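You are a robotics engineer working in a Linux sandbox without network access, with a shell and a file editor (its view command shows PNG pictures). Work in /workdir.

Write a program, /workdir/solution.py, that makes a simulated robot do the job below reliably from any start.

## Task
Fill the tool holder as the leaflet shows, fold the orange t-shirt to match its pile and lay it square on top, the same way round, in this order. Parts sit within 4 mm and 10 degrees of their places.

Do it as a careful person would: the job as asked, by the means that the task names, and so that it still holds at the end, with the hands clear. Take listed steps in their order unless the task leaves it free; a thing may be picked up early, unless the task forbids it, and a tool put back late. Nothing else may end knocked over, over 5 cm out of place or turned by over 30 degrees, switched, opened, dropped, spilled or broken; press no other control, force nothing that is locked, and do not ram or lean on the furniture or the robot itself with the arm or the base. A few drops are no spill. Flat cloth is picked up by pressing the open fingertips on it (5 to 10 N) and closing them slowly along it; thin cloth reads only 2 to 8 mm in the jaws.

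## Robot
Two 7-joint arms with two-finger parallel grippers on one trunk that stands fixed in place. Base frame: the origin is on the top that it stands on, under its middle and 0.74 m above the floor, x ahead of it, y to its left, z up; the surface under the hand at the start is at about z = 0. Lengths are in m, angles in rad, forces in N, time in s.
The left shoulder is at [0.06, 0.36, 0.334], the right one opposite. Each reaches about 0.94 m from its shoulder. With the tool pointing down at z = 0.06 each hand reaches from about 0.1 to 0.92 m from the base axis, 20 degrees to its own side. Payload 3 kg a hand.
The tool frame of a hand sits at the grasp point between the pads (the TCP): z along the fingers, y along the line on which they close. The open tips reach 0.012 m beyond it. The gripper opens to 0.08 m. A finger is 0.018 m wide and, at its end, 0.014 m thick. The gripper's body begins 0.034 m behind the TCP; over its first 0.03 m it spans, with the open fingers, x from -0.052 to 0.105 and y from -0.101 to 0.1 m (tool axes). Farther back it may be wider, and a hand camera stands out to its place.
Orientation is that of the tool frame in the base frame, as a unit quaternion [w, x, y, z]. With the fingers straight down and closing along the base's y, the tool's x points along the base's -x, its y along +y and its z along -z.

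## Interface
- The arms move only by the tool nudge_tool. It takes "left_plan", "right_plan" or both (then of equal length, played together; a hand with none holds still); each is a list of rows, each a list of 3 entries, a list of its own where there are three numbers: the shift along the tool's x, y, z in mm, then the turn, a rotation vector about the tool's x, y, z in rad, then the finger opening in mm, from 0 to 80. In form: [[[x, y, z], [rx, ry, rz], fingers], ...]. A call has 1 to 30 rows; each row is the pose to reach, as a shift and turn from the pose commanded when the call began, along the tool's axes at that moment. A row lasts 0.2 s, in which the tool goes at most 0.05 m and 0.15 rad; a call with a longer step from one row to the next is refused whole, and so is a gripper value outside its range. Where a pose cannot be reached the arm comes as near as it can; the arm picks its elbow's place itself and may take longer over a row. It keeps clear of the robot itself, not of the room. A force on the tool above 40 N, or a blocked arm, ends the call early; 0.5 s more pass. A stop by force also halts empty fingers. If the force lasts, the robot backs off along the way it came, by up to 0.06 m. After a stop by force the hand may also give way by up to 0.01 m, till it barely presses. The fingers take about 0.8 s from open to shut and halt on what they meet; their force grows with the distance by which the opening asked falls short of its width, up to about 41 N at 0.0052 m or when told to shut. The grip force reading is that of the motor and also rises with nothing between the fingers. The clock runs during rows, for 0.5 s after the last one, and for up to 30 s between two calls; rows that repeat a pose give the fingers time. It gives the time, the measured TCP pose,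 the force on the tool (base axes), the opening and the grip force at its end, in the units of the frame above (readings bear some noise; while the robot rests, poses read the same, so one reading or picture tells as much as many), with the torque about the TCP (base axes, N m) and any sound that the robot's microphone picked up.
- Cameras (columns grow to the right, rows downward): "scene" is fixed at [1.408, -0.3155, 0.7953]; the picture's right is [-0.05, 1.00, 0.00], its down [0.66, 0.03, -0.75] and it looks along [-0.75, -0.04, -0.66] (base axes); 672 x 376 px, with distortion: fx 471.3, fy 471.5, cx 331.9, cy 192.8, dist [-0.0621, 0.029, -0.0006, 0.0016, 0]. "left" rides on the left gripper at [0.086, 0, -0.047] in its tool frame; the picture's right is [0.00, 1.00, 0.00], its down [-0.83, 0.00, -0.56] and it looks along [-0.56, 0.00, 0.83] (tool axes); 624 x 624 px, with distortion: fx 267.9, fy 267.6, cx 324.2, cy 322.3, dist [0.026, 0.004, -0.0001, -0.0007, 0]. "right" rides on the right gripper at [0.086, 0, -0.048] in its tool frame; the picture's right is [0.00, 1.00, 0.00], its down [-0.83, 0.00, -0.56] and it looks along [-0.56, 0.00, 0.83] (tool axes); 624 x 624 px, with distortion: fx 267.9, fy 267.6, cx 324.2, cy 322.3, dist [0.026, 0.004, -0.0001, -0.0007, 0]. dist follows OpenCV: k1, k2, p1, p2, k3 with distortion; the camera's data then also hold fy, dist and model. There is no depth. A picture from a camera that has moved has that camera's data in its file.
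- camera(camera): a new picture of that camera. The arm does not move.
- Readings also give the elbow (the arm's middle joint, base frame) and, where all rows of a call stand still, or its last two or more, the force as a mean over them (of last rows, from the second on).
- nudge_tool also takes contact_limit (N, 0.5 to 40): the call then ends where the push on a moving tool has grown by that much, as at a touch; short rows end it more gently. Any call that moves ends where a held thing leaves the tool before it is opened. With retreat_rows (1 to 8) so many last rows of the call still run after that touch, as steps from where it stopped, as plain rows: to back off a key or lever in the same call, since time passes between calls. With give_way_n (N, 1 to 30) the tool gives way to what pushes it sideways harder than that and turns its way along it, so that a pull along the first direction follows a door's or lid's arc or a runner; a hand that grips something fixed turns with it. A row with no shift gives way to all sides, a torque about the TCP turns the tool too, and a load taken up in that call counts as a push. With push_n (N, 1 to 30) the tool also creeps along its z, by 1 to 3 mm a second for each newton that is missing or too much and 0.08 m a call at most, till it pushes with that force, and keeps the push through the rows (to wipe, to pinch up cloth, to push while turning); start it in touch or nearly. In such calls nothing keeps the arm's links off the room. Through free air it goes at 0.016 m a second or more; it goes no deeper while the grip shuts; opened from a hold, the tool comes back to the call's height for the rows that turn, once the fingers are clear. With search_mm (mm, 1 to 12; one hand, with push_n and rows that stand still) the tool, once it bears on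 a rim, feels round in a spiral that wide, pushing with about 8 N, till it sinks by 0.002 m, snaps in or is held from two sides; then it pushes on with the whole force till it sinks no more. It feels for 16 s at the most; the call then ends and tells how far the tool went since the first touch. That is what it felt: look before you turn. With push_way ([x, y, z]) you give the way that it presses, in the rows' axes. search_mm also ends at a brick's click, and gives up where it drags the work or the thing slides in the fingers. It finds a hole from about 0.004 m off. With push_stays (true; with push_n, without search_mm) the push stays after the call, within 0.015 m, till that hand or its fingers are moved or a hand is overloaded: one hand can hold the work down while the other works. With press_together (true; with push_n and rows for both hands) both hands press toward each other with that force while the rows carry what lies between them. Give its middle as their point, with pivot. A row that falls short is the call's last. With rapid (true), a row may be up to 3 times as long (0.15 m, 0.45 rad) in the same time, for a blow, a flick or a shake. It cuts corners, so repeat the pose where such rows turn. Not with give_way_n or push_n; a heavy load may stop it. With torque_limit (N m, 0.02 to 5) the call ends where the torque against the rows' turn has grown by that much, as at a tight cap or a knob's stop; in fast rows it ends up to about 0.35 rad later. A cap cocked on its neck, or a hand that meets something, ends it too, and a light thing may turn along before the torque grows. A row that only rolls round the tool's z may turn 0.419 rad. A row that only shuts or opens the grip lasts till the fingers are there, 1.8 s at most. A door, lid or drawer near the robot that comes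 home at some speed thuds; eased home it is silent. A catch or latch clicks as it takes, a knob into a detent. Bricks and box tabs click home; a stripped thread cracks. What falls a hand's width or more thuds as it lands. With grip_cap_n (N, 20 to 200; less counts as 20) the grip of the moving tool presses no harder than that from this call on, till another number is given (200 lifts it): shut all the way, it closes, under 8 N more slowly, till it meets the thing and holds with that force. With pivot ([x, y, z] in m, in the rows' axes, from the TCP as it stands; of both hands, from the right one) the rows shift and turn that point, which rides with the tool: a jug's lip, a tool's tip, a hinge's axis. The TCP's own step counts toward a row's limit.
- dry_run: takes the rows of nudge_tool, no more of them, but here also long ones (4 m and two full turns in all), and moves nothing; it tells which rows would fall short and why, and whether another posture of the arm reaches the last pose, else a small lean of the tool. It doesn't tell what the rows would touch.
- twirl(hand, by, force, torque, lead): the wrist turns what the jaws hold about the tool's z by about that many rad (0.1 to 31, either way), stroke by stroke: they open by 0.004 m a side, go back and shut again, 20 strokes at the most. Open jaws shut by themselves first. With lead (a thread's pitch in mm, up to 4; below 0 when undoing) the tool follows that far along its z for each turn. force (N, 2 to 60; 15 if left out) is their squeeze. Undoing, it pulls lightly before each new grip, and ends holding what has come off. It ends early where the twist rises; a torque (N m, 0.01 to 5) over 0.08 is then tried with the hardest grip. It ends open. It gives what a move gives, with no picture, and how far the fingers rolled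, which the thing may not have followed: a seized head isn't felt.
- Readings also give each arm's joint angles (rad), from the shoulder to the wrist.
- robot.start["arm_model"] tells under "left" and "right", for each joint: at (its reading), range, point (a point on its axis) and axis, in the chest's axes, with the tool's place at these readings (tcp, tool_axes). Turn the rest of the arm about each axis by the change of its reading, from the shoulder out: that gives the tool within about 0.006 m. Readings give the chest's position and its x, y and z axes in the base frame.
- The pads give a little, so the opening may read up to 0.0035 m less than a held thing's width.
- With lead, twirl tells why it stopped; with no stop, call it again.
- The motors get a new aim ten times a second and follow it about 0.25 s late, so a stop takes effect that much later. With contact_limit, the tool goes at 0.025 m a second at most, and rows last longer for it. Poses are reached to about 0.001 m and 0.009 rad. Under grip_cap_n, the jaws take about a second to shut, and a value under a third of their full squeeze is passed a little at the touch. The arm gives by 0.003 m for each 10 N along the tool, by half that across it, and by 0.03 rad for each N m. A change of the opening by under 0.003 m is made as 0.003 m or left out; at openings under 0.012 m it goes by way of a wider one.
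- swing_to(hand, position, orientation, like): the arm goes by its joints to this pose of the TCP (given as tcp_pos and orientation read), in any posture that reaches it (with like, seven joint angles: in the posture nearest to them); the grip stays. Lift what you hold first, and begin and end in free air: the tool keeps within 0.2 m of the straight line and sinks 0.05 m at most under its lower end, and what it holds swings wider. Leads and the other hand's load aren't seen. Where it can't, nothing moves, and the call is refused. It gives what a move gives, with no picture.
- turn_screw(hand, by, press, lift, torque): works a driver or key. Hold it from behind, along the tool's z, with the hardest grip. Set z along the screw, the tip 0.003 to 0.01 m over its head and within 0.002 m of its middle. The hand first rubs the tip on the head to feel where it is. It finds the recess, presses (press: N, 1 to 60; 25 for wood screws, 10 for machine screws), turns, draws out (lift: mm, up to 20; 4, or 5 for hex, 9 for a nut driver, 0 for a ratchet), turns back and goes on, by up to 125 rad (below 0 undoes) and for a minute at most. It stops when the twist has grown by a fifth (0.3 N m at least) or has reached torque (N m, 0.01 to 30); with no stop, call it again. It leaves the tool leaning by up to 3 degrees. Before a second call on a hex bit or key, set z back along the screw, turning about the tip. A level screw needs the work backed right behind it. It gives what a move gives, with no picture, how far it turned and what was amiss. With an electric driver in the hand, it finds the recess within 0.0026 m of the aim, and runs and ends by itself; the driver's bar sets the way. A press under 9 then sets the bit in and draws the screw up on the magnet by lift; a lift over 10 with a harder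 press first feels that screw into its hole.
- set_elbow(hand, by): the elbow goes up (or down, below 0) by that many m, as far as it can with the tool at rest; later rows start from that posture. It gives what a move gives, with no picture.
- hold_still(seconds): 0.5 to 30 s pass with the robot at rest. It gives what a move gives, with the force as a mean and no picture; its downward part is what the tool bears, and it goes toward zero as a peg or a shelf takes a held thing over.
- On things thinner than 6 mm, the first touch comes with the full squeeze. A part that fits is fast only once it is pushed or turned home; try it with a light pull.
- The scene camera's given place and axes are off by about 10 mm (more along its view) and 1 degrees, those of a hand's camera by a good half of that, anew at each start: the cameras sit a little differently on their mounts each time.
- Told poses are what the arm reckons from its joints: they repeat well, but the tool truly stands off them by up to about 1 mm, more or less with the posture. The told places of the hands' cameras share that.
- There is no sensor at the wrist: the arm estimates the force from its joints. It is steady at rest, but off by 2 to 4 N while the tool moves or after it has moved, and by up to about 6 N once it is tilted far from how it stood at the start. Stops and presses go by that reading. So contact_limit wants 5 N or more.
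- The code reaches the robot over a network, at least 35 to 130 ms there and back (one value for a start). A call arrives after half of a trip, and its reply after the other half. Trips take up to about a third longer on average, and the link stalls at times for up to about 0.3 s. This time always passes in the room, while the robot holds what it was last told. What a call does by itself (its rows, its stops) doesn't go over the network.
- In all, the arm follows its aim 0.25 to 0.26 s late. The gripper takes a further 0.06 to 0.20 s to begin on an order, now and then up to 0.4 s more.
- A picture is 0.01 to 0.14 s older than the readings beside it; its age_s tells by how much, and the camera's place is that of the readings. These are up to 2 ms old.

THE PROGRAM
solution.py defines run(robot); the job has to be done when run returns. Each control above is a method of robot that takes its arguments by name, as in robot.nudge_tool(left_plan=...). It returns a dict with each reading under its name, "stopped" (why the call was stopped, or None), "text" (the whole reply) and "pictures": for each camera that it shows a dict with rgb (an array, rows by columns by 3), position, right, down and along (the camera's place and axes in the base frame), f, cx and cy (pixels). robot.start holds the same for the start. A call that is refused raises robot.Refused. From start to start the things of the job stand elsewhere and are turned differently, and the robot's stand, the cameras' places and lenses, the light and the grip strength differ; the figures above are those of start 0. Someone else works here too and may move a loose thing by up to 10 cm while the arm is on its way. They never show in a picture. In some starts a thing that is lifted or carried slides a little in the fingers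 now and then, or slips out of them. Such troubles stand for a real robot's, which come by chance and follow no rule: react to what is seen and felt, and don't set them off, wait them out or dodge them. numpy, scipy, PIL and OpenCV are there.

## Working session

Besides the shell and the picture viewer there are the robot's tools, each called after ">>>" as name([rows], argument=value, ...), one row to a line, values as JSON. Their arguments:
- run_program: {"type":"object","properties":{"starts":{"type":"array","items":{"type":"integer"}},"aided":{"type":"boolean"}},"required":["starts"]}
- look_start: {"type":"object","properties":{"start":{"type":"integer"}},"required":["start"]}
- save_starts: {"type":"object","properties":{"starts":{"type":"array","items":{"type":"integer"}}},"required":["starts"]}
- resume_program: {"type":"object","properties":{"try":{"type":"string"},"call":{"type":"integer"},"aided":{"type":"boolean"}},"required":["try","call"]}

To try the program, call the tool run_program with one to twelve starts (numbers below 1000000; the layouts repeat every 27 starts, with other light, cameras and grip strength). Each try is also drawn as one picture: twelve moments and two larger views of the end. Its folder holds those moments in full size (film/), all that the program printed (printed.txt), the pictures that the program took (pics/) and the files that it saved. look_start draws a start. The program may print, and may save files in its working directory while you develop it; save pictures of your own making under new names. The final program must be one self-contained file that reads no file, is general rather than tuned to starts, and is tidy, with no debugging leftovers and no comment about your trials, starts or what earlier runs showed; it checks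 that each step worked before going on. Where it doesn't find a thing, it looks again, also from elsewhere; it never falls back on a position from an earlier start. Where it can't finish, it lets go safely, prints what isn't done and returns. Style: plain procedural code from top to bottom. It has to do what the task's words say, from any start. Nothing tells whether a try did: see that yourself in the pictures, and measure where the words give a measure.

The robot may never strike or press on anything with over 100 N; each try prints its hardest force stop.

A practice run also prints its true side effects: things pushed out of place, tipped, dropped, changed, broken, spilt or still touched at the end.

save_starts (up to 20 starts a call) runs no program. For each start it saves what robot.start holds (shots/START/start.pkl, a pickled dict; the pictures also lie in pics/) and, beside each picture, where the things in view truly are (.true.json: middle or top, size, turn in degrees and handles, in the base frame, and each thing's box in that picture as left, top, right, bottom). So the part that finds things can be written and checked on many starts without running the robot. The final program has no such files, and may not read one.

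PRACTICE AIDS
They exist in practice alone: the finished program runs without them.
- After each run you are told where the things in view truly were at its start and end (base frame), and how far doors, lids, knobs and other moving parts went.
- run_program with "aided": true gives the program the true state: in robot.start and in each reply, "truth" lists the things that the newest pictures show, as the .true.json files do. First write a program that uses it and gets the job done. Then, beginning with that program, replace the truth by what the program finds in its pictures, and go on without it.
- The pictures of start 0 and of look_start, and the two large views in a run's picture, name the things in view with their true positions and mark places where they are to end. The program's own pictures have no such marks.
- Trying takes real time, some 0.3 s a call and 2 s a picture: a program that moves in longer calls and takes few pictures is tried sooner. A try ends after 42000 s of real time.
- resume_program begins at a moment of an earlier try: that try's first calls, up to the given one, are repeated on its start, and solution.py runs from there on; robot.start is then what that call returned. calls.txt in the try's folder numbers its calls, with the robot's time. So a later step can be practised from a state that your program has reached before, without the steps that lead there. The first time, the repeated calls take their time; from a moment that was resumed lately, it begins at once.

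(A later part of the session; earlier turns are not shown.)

View /workdir/tmp/sheet0.png

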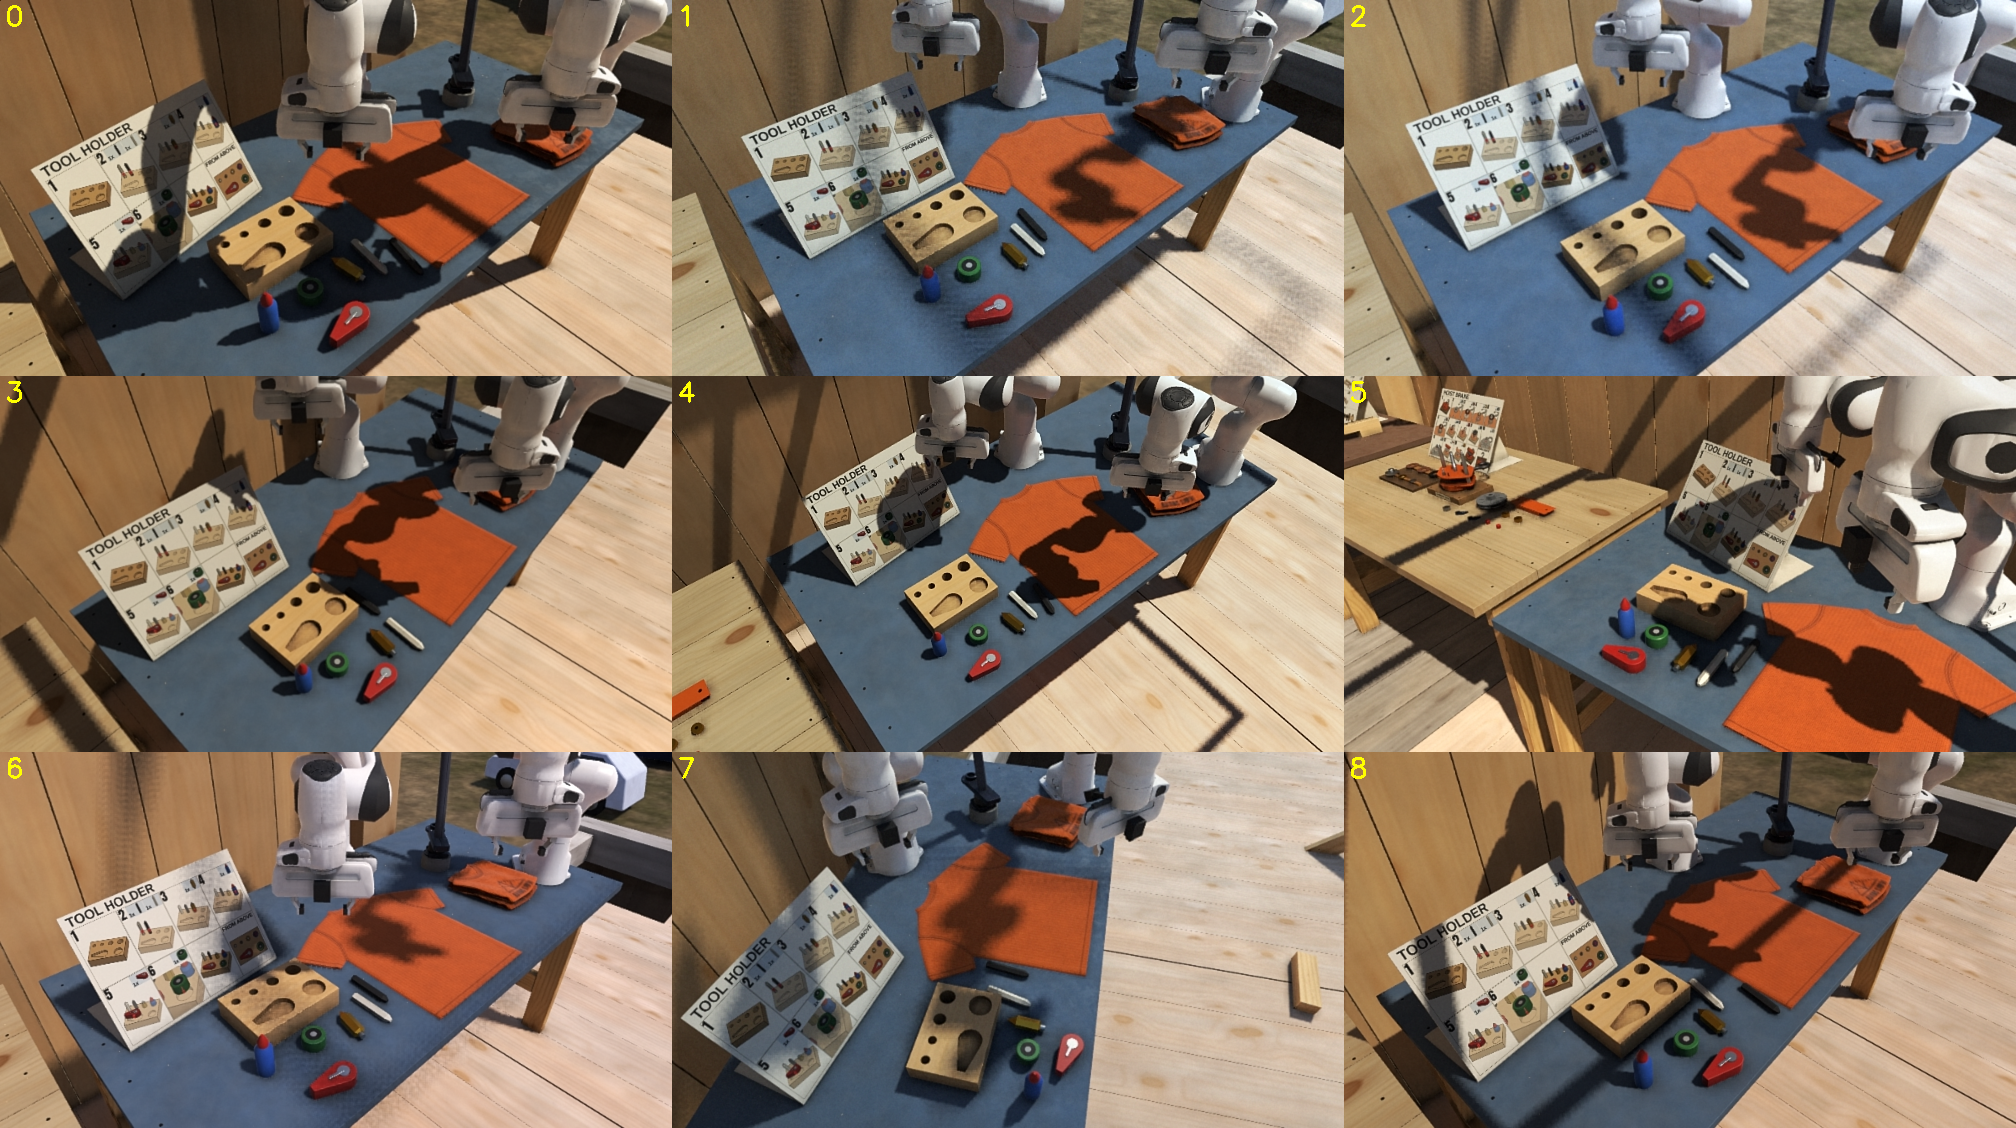

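```bash
cd /workdir; cat > tmp/lib0.py <<'E'
import numpy as np, cv2, pickle
from scipy.spatial.transform import Rotation as Rot

S = {}

def note(r):
    S['r'] = r
    return r

def pose(hand):
    r = S['r']
    w, x, y, z = r[hand + '_orientation']
    return np.array(r[hand + '_tcp_pos'], float), Rot.from_quat([x, y, z, w]).as_matrix()

def down(yaw, pitch=0.0):
    """yaw deg: direction in which the camera looks (0 = +x); pitch>0 swings the fingers forward."""
    return Rot.from_euler('z', yaw, degrees=True).as_matrix() @ Rot.from_euler('y', -pitch, degrees=True).as_matrix() @ np.diag([-1., 1, -1])

def swing(robot, hand, p, R, like=None):
    x, y, z, w = Rot.from_matrix(R).as_quat()
    kw = {} if like is None else {'like': like}
    return note(robot.swing_to(hand=hand, position=[float(v) for v in p], orientation=[float(w), float(x), float(y), float(z)], **kw))

def snap(robot, cam, name):
    r = note(robot.camera(camera=cam))
    pickle.dump(r, open(name + '.pkl', 'wb'))
    return r['pictures'][cam]
E
cat tmp/lib0.py > solution.py; cat >> solution.py <<'E'

def tryit(robot, hand, p, R, name):
    try:
        r = swing(robot, hand, p, R)
        print(name, r['text'])
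        snap(robot, hand, name)
    except robot.Refused as e:
        print(name, 'refused', e)

def run(robot):
    note(robot.start)
    print(robot.start.get('truth'))
    tryit(robot, 'right', [0.70, -0.60, 0.22], down(-121, 25), 'leaf1')
    tryit(robot, 'right', [0.72, -0.52, 0.15], down(0, -34), 'holder')
    tryit(robot, 'right', [0.40, -0.22, 0.40], down(0, -34), 'shirt')
    tryit(robot, 'left', [0.24, 0.12, 0.25], down(-45, -34), 'pile')
    r = robot.nudge_tool(left_plan=[[[0,0,-10],[0,0,0],80]])
    print(r['text'], r.keys(), r['pictures'].keys())
    print(robot.dry_run(left_plan=[[[0,0,-10],[0,0,0],80],[[0,0,-1000],[0,0,0],80]]))
    snap(robot, 'scene', 'scene')
E
```

```text
(no output)
```

>>> run_program(starts=[0], aided=true)

```text
start 0: the program ran to its end; ended at 13 s after 11 calls; force stops 0; side effects: none; picture: runs/004_start0/film.png
truly, at the start (base frame, m): chalk reel middle [0.889, -0.318, 0.016], turned 146.0 degrees; pocket tape middle [0.819, -0.397, 0.015], turned 154.0 degrees; plumb bob middle [0.751, -0.326, 0.013], turned 144.0 degrees; white crayon middle [0.712, -0.28, 0.009], turned 130.0 degrees; black crayon middle [0.705, -0.201, 0.009], turned 123.0 degrees; chalk flask middle [0.895, -0.466, 0.051], turned 118.0 degrees; orange t-shirt middle [0.418, -0.19, 0.002], its own corners (two of the hem, then the upper outer ends) [[0.473, 0.122, 0.002], [0.73, -0.136, 0.003], [0.522, -0.474, 0.003], [0.134, -0.086, 0.003]], the middle of its top edge [0.26, -0.349, 0.002], 100% lying open; tool holder leaflet middle [0.633, -0.743, 0.133], turned 149.0 degrees
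truly, at the end (base frame, m): chalk reel middle [0.889, -0.318, 0.016], turned 146.0 degrees; pocket tape middle [0.819, -0.397, 0.015], turned 154.0 degrees; plumb bob middle [0.751, -0.326, 0.013], turned 144.0 degrees; white crayon middle [0.712, -0.28, 0.009], turned 130.0 degrees; black crayon middle [0.705, -0.201, 0.009], turned 123.0 degrees; chalk flask middle [0.895, -0.466, 0.051], turned 118.0 degrees; orange t-shirt middle [0.418, -0.19, 0.002], its own corners (two of the hem, then the upper outer ends) [[0.473, 0.122, 0.002], [0.73, -0.136, 0.003], [0.522, -0.474, 0.003], [0.134, -0.086, 0.003]], the middle of its top edge [0.26, -0.349, 0.002], 100% lying open; folded orange t-shirt middle [0.205, 0.213, 0.031], turned 135.0 degrees; folded orange t-shirt middle [0.209, 0.213, 0.01], turned 133.0 degrees
597]
left joints allow a turn about the tool's z of: [3.84, -2.094]
chest position: [-0.0, 0.0, 0.334]
chest axes: [[1.0, 0.0, 0.0], [0.0, 1.0, 0.0], [0.0, 0.0, 1.0]] dict_keys(['stopped', 'text', 'clock', 'left_tcp_pos', 'left_orientation', 'left_contact_force', 'left_torque', 'left_width', 'left_gripper_force', 'left_joint angles', 'left_elbow', 'right_tcp_pos', 'right_orientation', 'right_contact_force', 'right_torque', 'right_width', 'right_gripper_force', 'right_joint angles', 'right_elbow', "left joints allow a turn about the tool's z of", 'chest position', 'chest axes', 'truth', 'pictures']) dict_keys([])
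{'stopped': None, 'text': 'left hand would fall short: row 2 (row 2: the arm would meet the other arm; short by 0.743 m and 0.0 rad; no clear posture reaches the last pose from here)', 'left hand would fall short': 'row 2 (row 2: the arm would meet the other arm; short by 0.743 m and 0.0 rad; no clear posture reaches the last pose from here)', 'truth': [{'name': 'chalk reel', 'centre': [0.889, -0.318, 0.016], 'size': [0.098, 0.052, 0.032], 'yaw': 146.0, 'tilt': 0, 'foot_top_z': [0.0, 0.032]}, {'name': 'pocket tape', 'centre': [0.819, -0.397, 0.015], 'size': [0.052, 0.052, 0.03], 'yaw': 154.0, 'tilt': 0, 'foot_top_z': [0.0, 0.03]}, {'name': 'plumb bob', 'centre': [0.751, -0.326, 0.013], 'size': [0.029, 0.025, 0.089], 'yaw': 144.0, 'tilt': 90, 'foot_top_z': [0.0, 0.025]}, {'name': 'white crayon', 'centre': [0.712, -0.28, 0.009], 'size': [0.02, 0.017, 0.112], 'yaw': 130.0, 'tilt': 90, 'foot_top_z': [0.0, 0.017]}, {'name': 'black crayon', 'centre': [0.705, -0.201, 0.009], 'size': [0.02, 0.017, 0.112], 'yaw': 123.0, 'tilt': 90, 'foot_top_z': [0.0, 0.017]}, {'name': 'chalk flask', 'centre': [0.895, -0.466, 0.051], 'size': [0.036, 0.036, 0.102], 'yaw': 118.0, 'tilt': 0, 'foot_top_z': [0.0, 0.102]}, {'name': 'orange t-shirt', 'centre': [0.418, -0.19, 0.002], 'corners': [[0.473, 0.122, 0.002], [0.134, -0.086, 0.003], [0.522, -0.474, 0.003], [0.73, -0.136, 0.003]], 'top_z': 0.007, 'own_corners': [[0.473, 0.122, 0.002], [0.73, -0.136, 0.003], [0.522, -0.474, 0.003], [0.134, -0.086, 0.003]], 'lies_open': 1.0, 'neck': [0.26, -0.349, 0.002]}, {'name': 'folded orange t-shirt', 'centre': [0.205, 0.213, 0.031], 'size': [0.215, 0.244, 0.021], 'yaw': 135.0, 'tilt': 0, 'foot_top_z': [0.021, 0.041]}, {'name': 'folded orange t-shirt', 'centre': [0.209, 0.213, 0.01], 'size': [0.215, 0.244, 0.021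], 'yaw': 133.0, 'tilt': 0, 'foot_top_z': [-0.002, 0.022]}], 'pictures': {}}
```

```bash
cd /workdir; ls -R runs/004_start0 | head -60; cat runs/004_start0/calls.txt; cut -c1-400 runs/004_start0/printed.txt | head -40
```

```text
runs/004_start0:
calls.txt
film
film.png
holder.pkl
leaf1.pkl
pics
pile.pkl
printed.txt
scene.pkl
shirt.pkl
solution.py

runs/004_start0/film:
00_0s.png
01_0s.png
02_7s.png
03_7s.png
04_7s.png
05_12s.png
06_12s.png
07_13s.png
08_13s.png
09_13s.png
10_13s.png
11_13s.png

runs/004_start0/pics:
000_left.json
000_left.png
000_right.json
000_right.png
000_scene.json
000_scene.png
002_right.json
002_right.png
005_right.json
005_right.png
007_right.json
007_right.png
010_left.json
010_left.png
013_scene.json
013_scene.png
1 3.1 s swing_to
2 3.2 s camera
3 6.5 s swing_to
4 6.6 s camera
5 9.9 s swing_to
6 10.0 s camera
7 11.9 s swing_to
8 11.9 s camera
9 12.7 s nudge_tool
10 12.7 s dry_run
11 12.8 s camera
[{'name': 'chalk reel', 'centre': [0.889, -0.318, 0.016], 'size': [0.098, 0.052, 0.032], 'yaw': 146.0, 'tilt': 0, 'foot_top_z': [0.0, 0.032]}, {'name': 'pocket tape', 'centre': [0.819, -0.397, 0.015], 'size': [0.052, 0.052, 0.03], 'yaw': 154.0, 'tilt': 0, 'foot_top_z': [0.0, 0.03]}, {'name': 'plumb bob', 'centre': [0.751, -0.326, 0.013], 'size': [0.029, 0.025, 0.089], 'yaw': 144.0, 'tilt': 90, 'fo
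leaf1 clock: 3.1
left_tcp_pos: [0.6073, 0.0454, 0.2679]
left_orientation: [-0.001, 0.0, 1.0, 0.0]
left_contact_force: [0.1, 0.1, 0.0]
left_torque: [-0.01, 0.01, 0.0]
left_width: 0.08
left_gripper_force: 0.2
left_joint angles: [0.428, 0.311, 0.103, 1.824, -0.037, 1.009, 0.545]
left_elbow: [0.2149, 0.2798, 0.6101]
right_tcp_pos: [0.7003, -0.5994, 0.2195]
right_orientation: [0.106, 0.849, 0.481, -0.191]
right_contact_force: [0.3, 1.0, -0.8]
right_torque: [-0.08, -0.03, -0.17]
right_width: 0.08
right_gripper_force: 0.1
right_joint angles: [0.325, 0.749, -0.763, 1.513, 0.07, 1.147, 1.765]
right_elbow: [0.3241, -0.3321, 0.5249]
chest position: [-0.0, 0.0, 0.334]
chest axes: [[1.0, 0.0, 0.0], [0.0, 1.0, 0.0], [0.0, 0.0, 1.0]]
holder clock: 6.5
left_tcp_pos: [0.6073, 0.0453, 0.2678]
left_orientation: [-0.001, 0.0, 1.0, 0.0]
left_contact_force: [0.2, 0.4, 0.1]
left_torque: [0.01, -0.05, 0.01]
left_width: 0.08
left_gripper_force: 0.2
left_joint angles: [0.428, 0.311, 0.103, 1.824, -0.037, 1.011, 0.545]
left_elbow: [0.2149, 0.2798, 0.6101]
right_tcp_pos: [0.72, -0.5207, 0.1501]
right_orientation: [-0.291, 0.001, 0.957, 0.002]
right_contact_force: [-1.5, 1.6, 0.7]
right_torque: [-0.02, -0.36, 0.09]
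right_width: 0.08
right_gripper_force: 0.0
right_joint angles: [-0.171, 1.246, -0.098, 0.504, -0.033, 1.97, -0.232]
right_elbow: [0.3801, -0.4229, 0.357]
chest position: [-0.0, 0.0, 0.334]
chest axes: [[1.0, -0.0001, 0.0], [0.0001, 1.0, 0.0], [0.0, 0.0, 1.0]]
shirt clock: 9.9
```

View /workdir/runs/004_start0/pics/002_right.png

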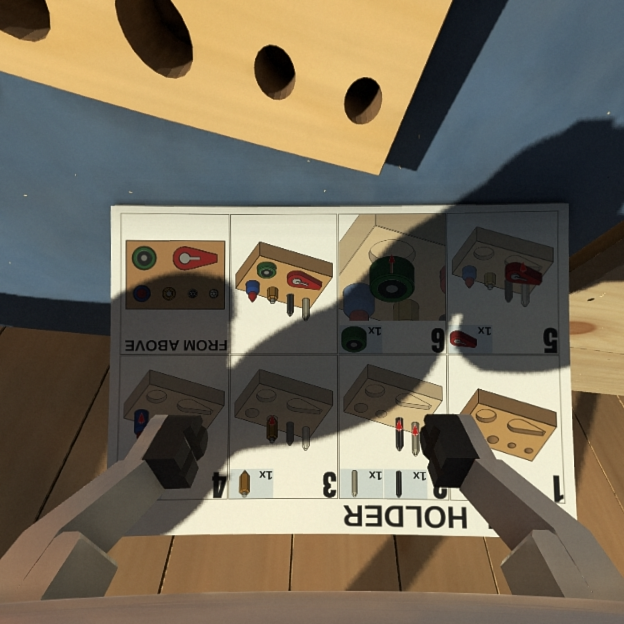

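View /workdir/runs/004_start0/pics/005_right.png

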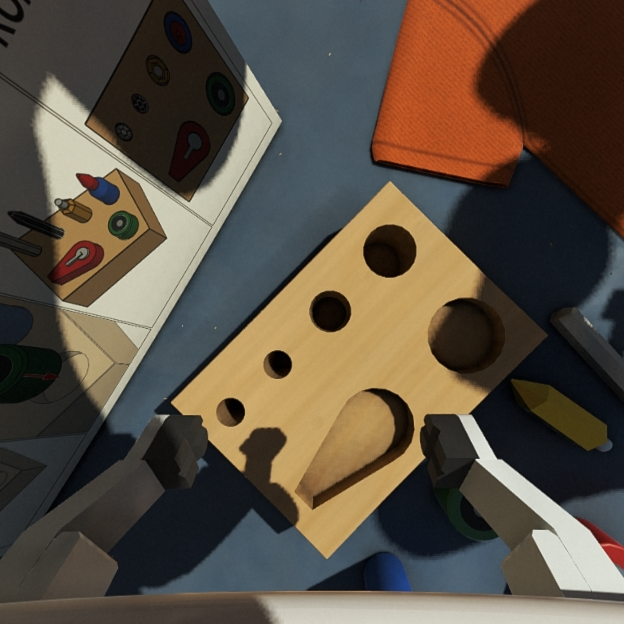

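View /workdir/runs/004_start0/pics/007_right.png

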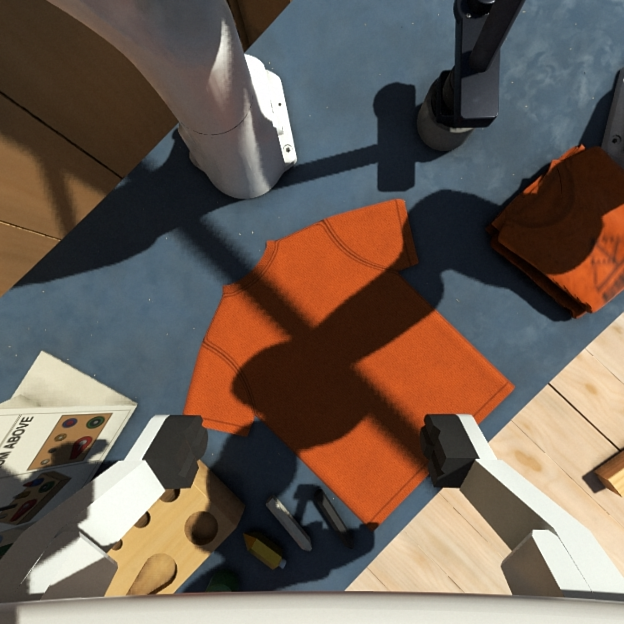

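View /workdir/runs/004_start0/pics/010_left.png

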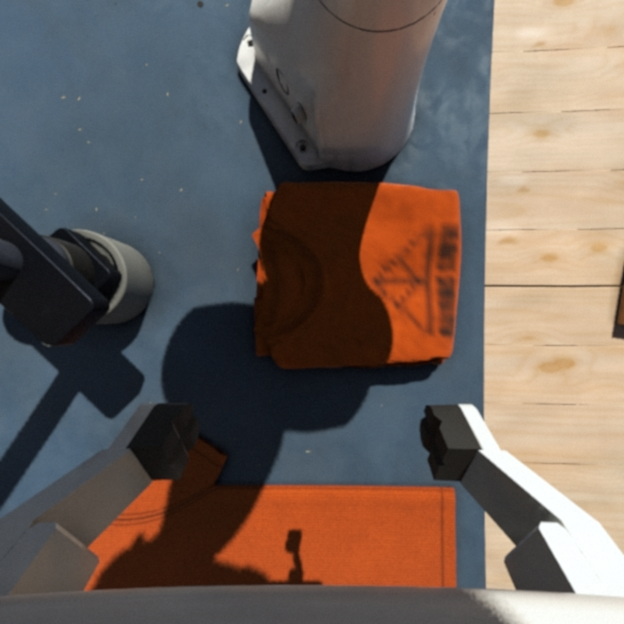

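View /workdir/runs/004_start0/film.png

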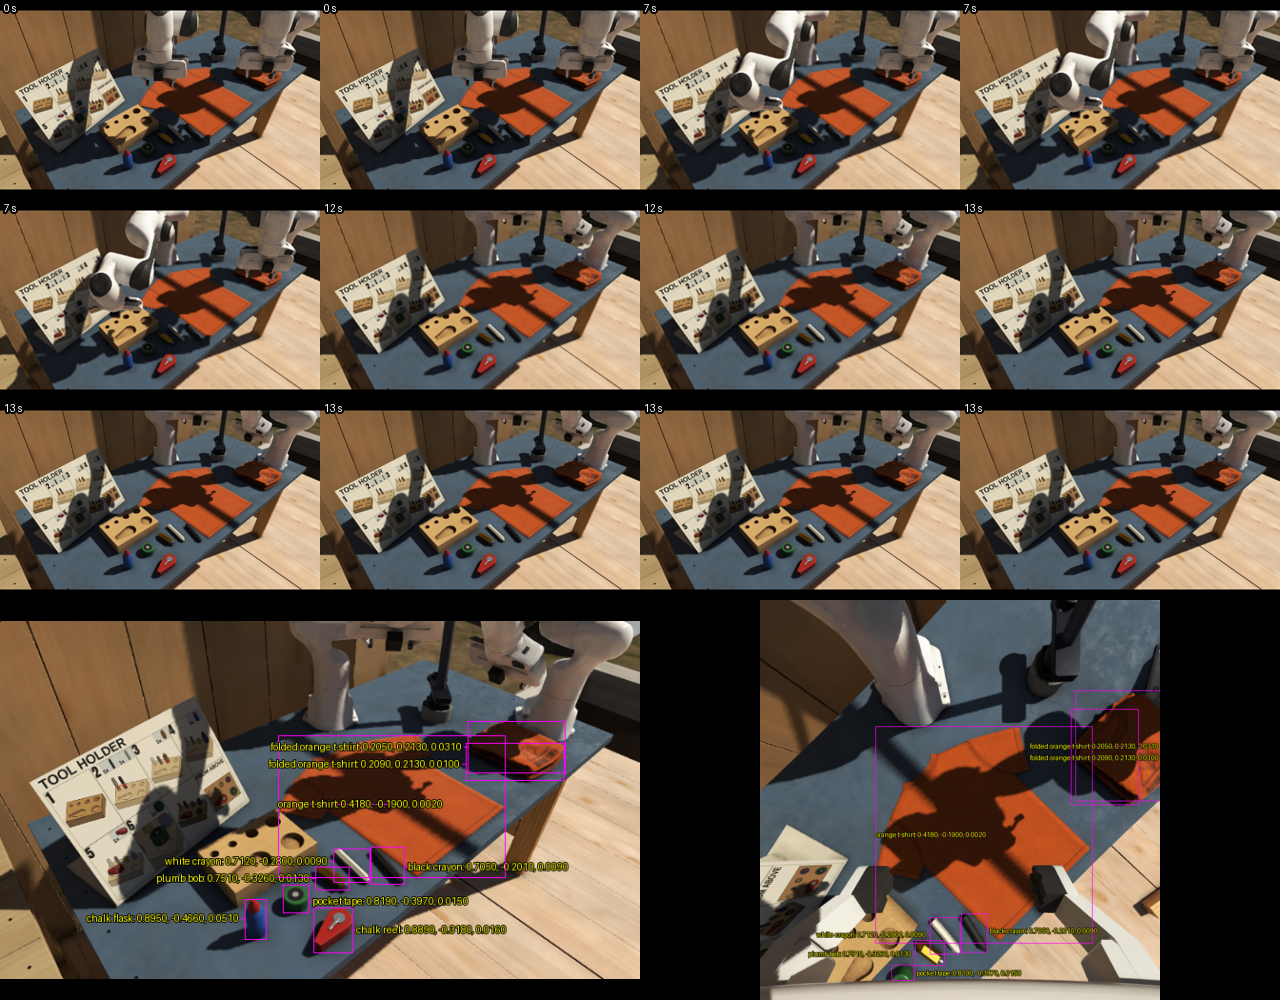

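```bash
cd /workdir; cat > tmp/geo.py <<'E'
import numpy as np, cv2, pickle
def K(p): return np.array([[p['f'],0,p['cx']],[0,p.get('fy',p['f']),p['cy']],[0,0,1.]])
def axes(p): return np.array([p['right'],p['down'],p['along']],float)
def project(p,P):
    P=np.asarray(P,float); sh=P.shape[:-1]
    c=(P.reshape(-1,3)-p['position'])@axes(p).T
    z=np.maximum(c[:,2],1e-3); x=c[:,0]/z; y=c[:,1]/z
    k1,k2,p1,p2,k3=p['dist']; r2=np.minimum(x*x+y*y,4)
    d=1+k1*r2+k2*r2**2+k3*r2**3
    u=(x*d+2*p1*x*y+p2*(r2+2*x*x))*p['f']+p['cx']; v=(y*d+p1*(r2+2*y*y)+2*p2*x*y)*p['fy']+p['cy']
    return np.stack([u,v],-1).reshape(*sh,2)
def rays(p,uv):
    uv=np.asarray(uv,float).reshape(-1,1,2)
    n=cv2.undistortPoints(uv,K(p),np.array(p['dist'],float)).reshape(-1,2)
    return np.c_[n,np.ones(len(n))]@axes(p)
def onplane(p,uv,z):
    d=rays(p,uv); t=(z-p['position'][2])/d[:,2]
    return p['position']+d*t[:,None]
def ortho(p,o,ex,ey,w,h,res):
    i,j=np.meshgrid(np.arange(w),np.arange(h))
    P=np.array(o)+i[...,None]*res*np.array(ex)+j[...,None]*res*np.array(ey)
    uv=project(p,P).astype(np.float32)
    return cv2.remap(p['rgb'],uv[...,0],uv[...,1],cv2.INTER_CUBIC)
def load(f,cam=None):
    r=pickle.load(open(f,'rb'))
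    return r['pictures'][cam] if cam else list(r['pictures'].values())[0]
def save(f,im): cv2.imwrite(f,np.ascontiguousarray(im[...,::-1]) if im.ndim==3 else im)
E
cat tmp/lib0.py > solution.py; cat >> solution.py <<'E'

def tryit(robot, hand, p, R, name):
    try:
        r = swing(robot, hand, p, R)
        snap(robot, hand, name)
    except robot.Refused as e:
        print(name, 'refused', e)

def run(robot):
    note(robot.start)
    th = [t for t in robot.start['truth'] if 'leaflet' in t['name']][0]
    yaw = th['yaw']
    n = np.array([np.cos(np.radians(yaw-90)), np.sin(np.radians(yaw-90)), 0])
    s = np.array([np.cos(np.radians(yaw)), np.sin(np.radians(yaw)), 0])
    c = np.array(th['centre']) + n*0.03
    up = -n*np.sin(np.radians(27)) + np.array([0,0,np.cos(np.radians(27))])
    nn = np.cross(s, up); nn *= np.sign(nn@n)
    R = down(yaw+90, 29)
    k = 0
    for v in (0.07, -0.04):
        for u in ((-0.1, 0, 0.1) if v > 0 else (0.13, 0, -0.1)):
            cam = c + s*u + up*v + nn*0.135
            p = cam - R @ np.array([0.086, 0, -0.048])
            tryit(robot, 'right', p, R, 'leaf%d' % k); k += 1
    swing(robot, 'right', [0.7,-0.5,0.3], down(-40))
    tryit(robot, 'right', [0.76, -0.28, 0.08], down(20, -10), 'tools1')
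    tryit(robot, 'right', [0.87, -0.35, 0.12], down(0, 0), 'tools2')
    tryit(robot, 'right', [0.74, -0.48, 0.10], down(-45, -10), 'holder')
E
```

```text
(no output)
```

>>> run_program(starts=[2], aided=true)

```text
start 2: the program ran to its end; ended at 17 s after 18 calls; force stops 0; side effects: none; picture: runs/005_start2/film.png
truly, at the start (base frame, m): chalk reel middle [0.88, -0.347, 0.016], turned 143.0 degrees; pocket tape middle [0.802, -0.402, 0.015], turned 140.0 degrees; plumb bob middle [0.751, -0.324, 0.013], turned 132.0 degrees; white crayon middle [0.741, -0.263, 0.009], turned 135.0 degrees; black crayon middle [0.661, -0.269, 0.009], turned 133.0 degrees; chalk flask middle [0.9, -0.477, 0.051], turned 157.0 degrees; orange t-shirt middle [0.418, -0.19, 0.002], its own corners (two of the hem, then the upper outer ends) [[0.473, 0.122, 0.002], [0.73, -0.136, 0.003], [0.522, -0.474, 0.003], [0.134, -0.086, 0.003]], the middle of its top edge [0.259, -0.349, 0.002], 100% lying open; tool holder leaflet middle [0.52, -0.769, 0.133], turned 137.0 degrees
truly, at the end (base frame, m): chalk reel middle [0.88, -0.347, 0.016], turned 143.0 degrees; pocket tape middle [0.802, -0.402, 0.015], turned 140.0 degrees; plumb bob middle [0.751, -0.324, 0.013], turned 132.0 degrees; white crayon middle [0.741, -0.263, 0.009], turned 135.0 degrees; black crayon middle [0.661, -0.269, 0.009], turned 133.0 degrees; chalk flask middle [0.9, -0.477, 0.051], turned 157.0 degrees; orange t-shirt middle [0.418, -0.19, 0.002], its own corners (two of the hem, then the upper outer ends) [[0.473, 0.122, 0.002], [0.73, -0.136, 0.003], [0.522, -0.474, 0.003], [0.134, -0.086, 0.003]], the middle of its top edge [0.259, -0.349, 0.002], 100% lying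 open; tool holder leaflet middle [0.52, -0.773, 0.133], turned 137.0 degrees
tools2 refused it found no way there; nothing moved
```

```bash
cd /workdir; cat > tmp/a.py <<'E'
import sys; sys.path.insert(0,'tmp')
from geo import *
ims=[load(f'runs/005_start2/leaf{k}.pkl')['rgb'][::-1,::-1] for k in range(6)]
ims=[i[100:560,60:560] for i in ims]
save('tmp/o.png',np.vstack([np.hstack(ims[:3]),np.hstack(ims[3:][::-1])]))
save('tmp/o2.png',np.hstack([load(f'runs/005_start2/{k}.pkl')['rgb'] for k in ['tools1','holder']]))
E
python3 tmp/a.py
```

```text
(no output)
```

View /workdir/tmp/o.png

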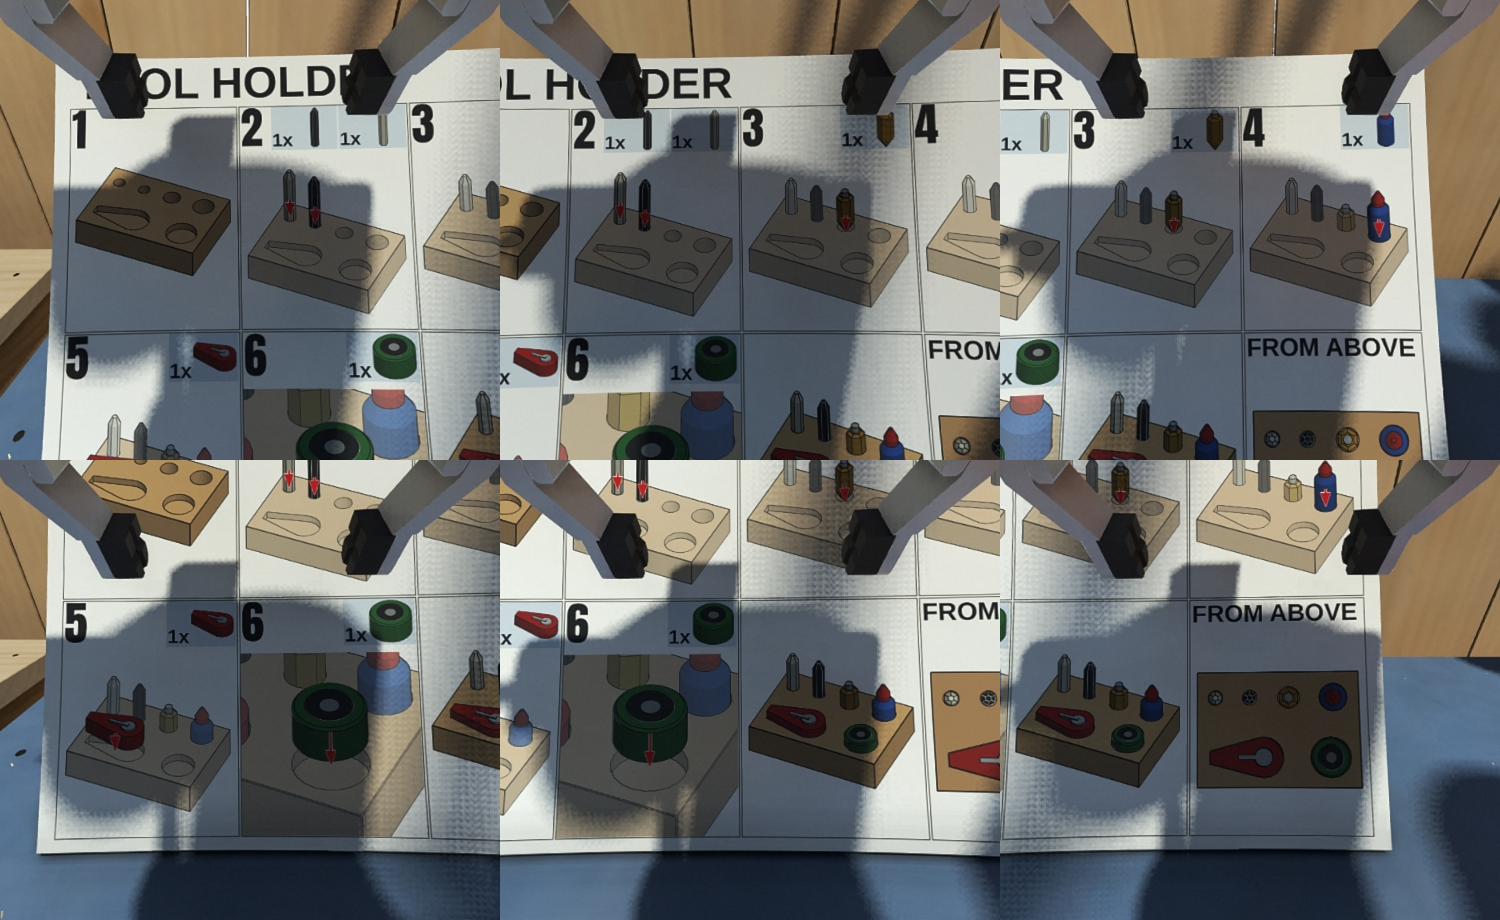

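View /workdir/tmp/o2.png

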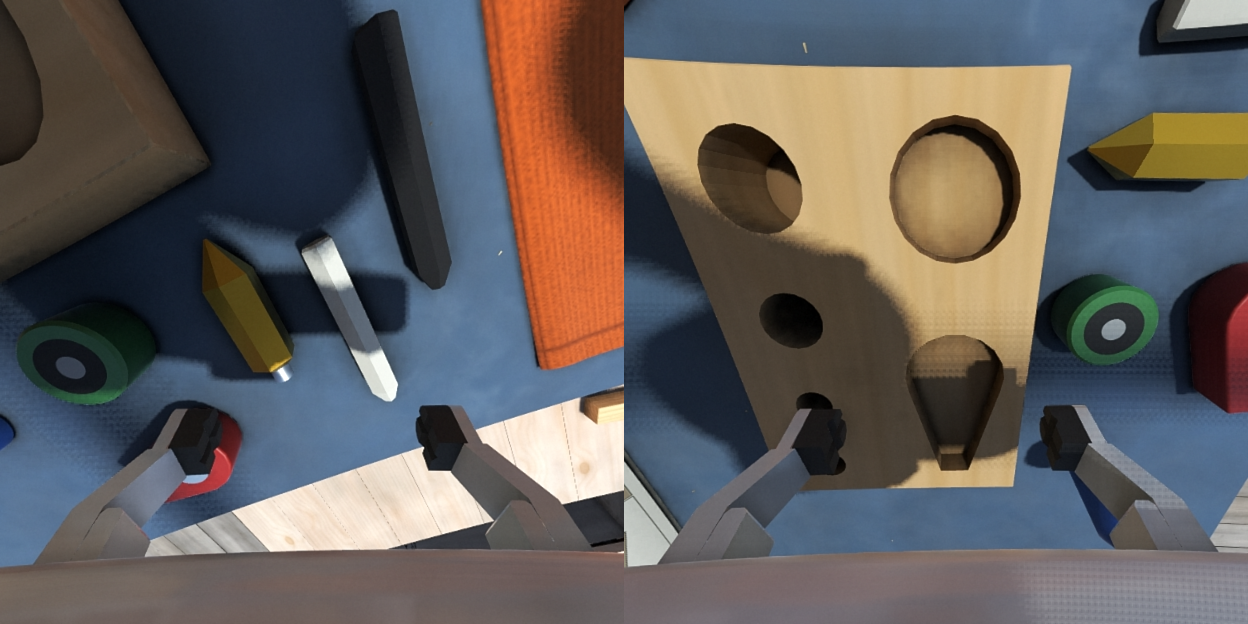

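```bash
cd /workdir; cat >> tmp/geo.py <<'E'
EU=np.array([1,1,0])/2**.5; EV=np.array([-1,1,0])/2**.5
def uv2xy(u,v,z=0): return u*EU+v*EV+np.array([0,0,z])
def bench(p,u0,u1,v0,v1,z=0.003,res=0.001,grid=0.05):
    """top view: columns u, rows -v"""
    im=ortho(p,uv2xy(u0,v1,z),EU,-EV,int(round((u1-u0)/res)),int(round((v1-v0)/res)),res).copy()
    if grid:
        for u in np.arange(np.ceil(u0/grid-1e-6)*grid,u1,grid):
            x=int(round((u-u0)/res)); cv2.putText(im,'%d'%round(u*100),(x+2,10),0,0.35,(255,255,0),1)
            for v in np.arange(np.ceil(v0/grid-1e-6)*grid,v1,grid):
                y=int(round((v1-v)/res)); cv2.drawMarker(im,(x,y),(255,255,255),0,4,1)
        for v in np.arange(np.ceil(v0/grid-1e-6)*grid,v1,grid):
            y=int(round((v1-v)/res)); cv2.putText(im,'%d'%round(v*100),(1,y-2),0,0.35,(255,255,0),1)
    return im
E
cat > tmp/a.py <<'E'
import sys; sys.path.insert(0,'tmp')
from geo import *
a=bench(load('runs/004_start0/shirt.pkl'),-0.2,0.5,-0.85,0.15)
b=bench(load('runs/004_start0/pile.pkl'),0.1,0.5,-0.2,0.2,z=0.041,res=0.0008)
c=bench(load('runs/004_start0/holder.pkl'),0.0,0.4,-1.05,-0.65,z=0.05,res=0.0008)
save('tmp/o.png',np.hstack([a,np.vstack([b,c])]))
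for s in range(12):
    d=pickle.load(open(f'shots/{s}/start.pkl','rb'))
    for c in ['right','left']:
        p=d['pictures'][c]; print(s,c,np.round(p['position']-d[c+'_tcp_pos'],4),p['along'],p['right'],p['f'],p['fy'],p['cx'],p['cy'],p['dist'])
E
python3 tmp/a.py
```

```text
0 right [-0.086   0.      0.0472] [ 5.614e-01 -4.000e-04 -8.275e-01] [ 2.e-04  1.e+00 -4.e-04] 267.9 267.6 324.2 322.3 [ 0.026   0.004  -0.0001 -0.0007  0.    ]
0 left [-0.0859 -0.0001  0.0476] [ 5.611e-01 -7.000e-04 -8.278e-01] [ 3.e-04  1.e+00 -6.e-04] 267.9 267.6 324.2 322.3 [ 0.026   0.004  -0.0001 -0.0007  0.    ]
1 right [-0.0858 -0.0002  0.0473] [ 0.5607  0.0015 -0.828 ] [-3.7e-03  1.0e+00 -7.0e-04] 267.9 267.6 324.2 322.3 [ 0.026   0.004  -0.0001 -0.0007  0.    ]
1 left [-0.086   0.0001  0.0474] [ 5.619e-01 -7.000e-04 -8.272e-01] [ 3.e-04  1.e+00 -6.e-04] 267.9 267.6 324.2 322.3 [ 0.026   0.004  -0.0001 -0.0007  0.    ]
2 right [-0.0857  0.      0.0473] [ 0.5621  0.001  -0.8271] [4.0e-04 1.0e+00 1.6e-03] 267.9 267.6 324.2 322.3 [ 0.026   0.004  -0.0001 -0.0007  0.    ]
2 left [-0.086   0.      0.0477] [ 0.5619  0.0013 -0.8272] [-5.0e-04  1.0e+00  1.2e-03] 267.9 267.6 324.2 322.3 [ 0.026   0.004  -0.0001 -0.0007  0.    ]
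3 right [-0.0862  0.0003  0.0472] [ 0.5628 -0.0015 -0.8266] [2.9e-03 1.0e+00 1.0e-04] 267.9 267.6 324.2 322.3 [ 0.026   0.004  -0.0001 -0.0007  0.    ]
3 left [-0.0857 -0.0001  0.0476] [ 5.618e-01 -2.000e-04 -8.273e-01] [-1.e-04  1.e+00 -4.e-04] 267.9 267.6 324.2 322.3 [ 0.026   0.004  -0.0001 -0.0007  0.    ]
4 right [-0.0856  0.0003  0.0476] [ 5.619e-01 -1.000e-04 -8.272e-01] [1.2e-03 1.0e+00 5.0e-04] 267.9 267.6 324.2 322.3 [ 0.026   0.004  -0.0001 -0.0007  0.    ]
4 left [-0.0859  0.      0.0474] [ 5.632e-01  2.000e-04 -8.263e-01] [4.e-04 1.e+00 6.e-04] 267.9 267.6 324.2 322.3 [ 0.026   0.004  -0.0001 -0.0007  0.    ]
5 right [-0.0866  0.0004  0.0467] [ 0.5651 -0.0022 -0.8251] [ 0.001   1.     -0.0019] 267.9 267.6 324.2 322.3 [ 0.026   0.004  -0.0001 -0.0007  0.    ]
5 left [-0.0859  0.0002  0.0475] [ 0.5637 -0.0011 -0.826 ] [-8.0e-04  1.0e+00 -1.8e-03] 267.9 267.6 324.2 322.3 [ 0.026   0.004  -0.0001 -0.0007  0.    ]
6 right [-0.0856 -0.0001  0.0471] [ 5.627e-01 -4.000e-04 -8.267e-01] [-5.e-04  1.e+00 -9.e-04] 267.9 267.6 324.2 322.3 [ 0.026   0.004  -0.0001 -0.0007  0.    ]
6 left [-0.0855  0.0002  0.047 ] [ 5.622e-01 -7.000e-04 -8.270e-01] [2.6e-03 1.0e+00 9.0e-04] 267.9 267.6 324.2 322.3 [ 0.026   0.004  -0.0001 -0.0007  0.    ]
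7 right [-0.0858  0.0001  0.0471] [ 5.638e-01  4.000e-04 -8.260e-01] [-2.e-03  1.e+00 -9.e-04] 267.9 267.6 324.2 322.3 [ 0.026   0.004  -0.0001 -0.0007  0.    ]
7 left [-0.086   0.0001  0.0475] [ 5.635e-01  3.000e-04 -8.261e-01] [-1.1e-03  1.0e+00 -3.0e-04] 267.9 267.6 324.2 322.3 [ 0.026   0.004  -0.0001 -0.0007  0.    ]
8 right [-0.0854 -0.0002  0.047 ] [ 0.5634 -0.0024 -0.8262] [ 0.0016  1.     -0.0018] 267.9 267.6 324.2 322.3 [ 0.026   0.004  -0.0001 -0.0007  0.    ]
8 left [-0.0854  0.0001  0.0475] [ 0.5634 -0.0014 -0.8262] [ 7.0e-04  1.0e+00 -1.3e-03] 267.9 267.6 324.2 322.3 [ 0.026   0.004  -0.0001 -0.0007  0.    ]
9 right [-0.0854 -0.0002  0.0471] [ 0.5609  0.0018 -0.8279] [-0.0016  1.      0.0011] 267.9 267.6 324.2 322.3 [ 0.026   0.004  -0.0001 -0.0007  0.    ]
9 left [-0.0859  0.0005  0.0476] [ 0.5627 -0.0009 -0.8267] [ 1.2e-03  1.0e+00 -2.0e-04] 267.9 267.6 324.2 322.3 [ 0.026   0.004  -0.0001 -0.0007  0.    ]
10 right [-0.086  -0.0001  0.0472] [ 5.613e-01 -2.000e-04 -8.276e-01] [4.e-04 1.e+00 1.e-04] 267.9 267.6 324.2 322.3 [ 0.026   0.004  -0.0001 -0.0007  0.    ]
10 left [-0.0859 -0.0001  0.0475] [ 5.611e-01 -5.000e-04 -8.278e-01] [ 8.e-04  1.e+00 -2.e-04] 267.9 267.6 324.2 322.3 [ 0.026   0.004  -0.0001 -0.0007  0.    ]
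11 right [-0.086   0.0004  0.0471] [ 0.5638  0.0012 -0.8259] [-7.e-04  1.e+00  1.e-03] 267.9 267.6 324.2 322.3 [ 0.026   0.004  -0.0001 -0.0007  0.    ]
11 left [-0.0859 -0.0002  0.0476] [ 0.563   0.0009 -0.8264] [4.0e-04 1.0e+00 1.4e-03] 267.9 267.6 324.2 322.3 [ 0.026   0.004  -0.0001 -0.0007  0.    ]
```

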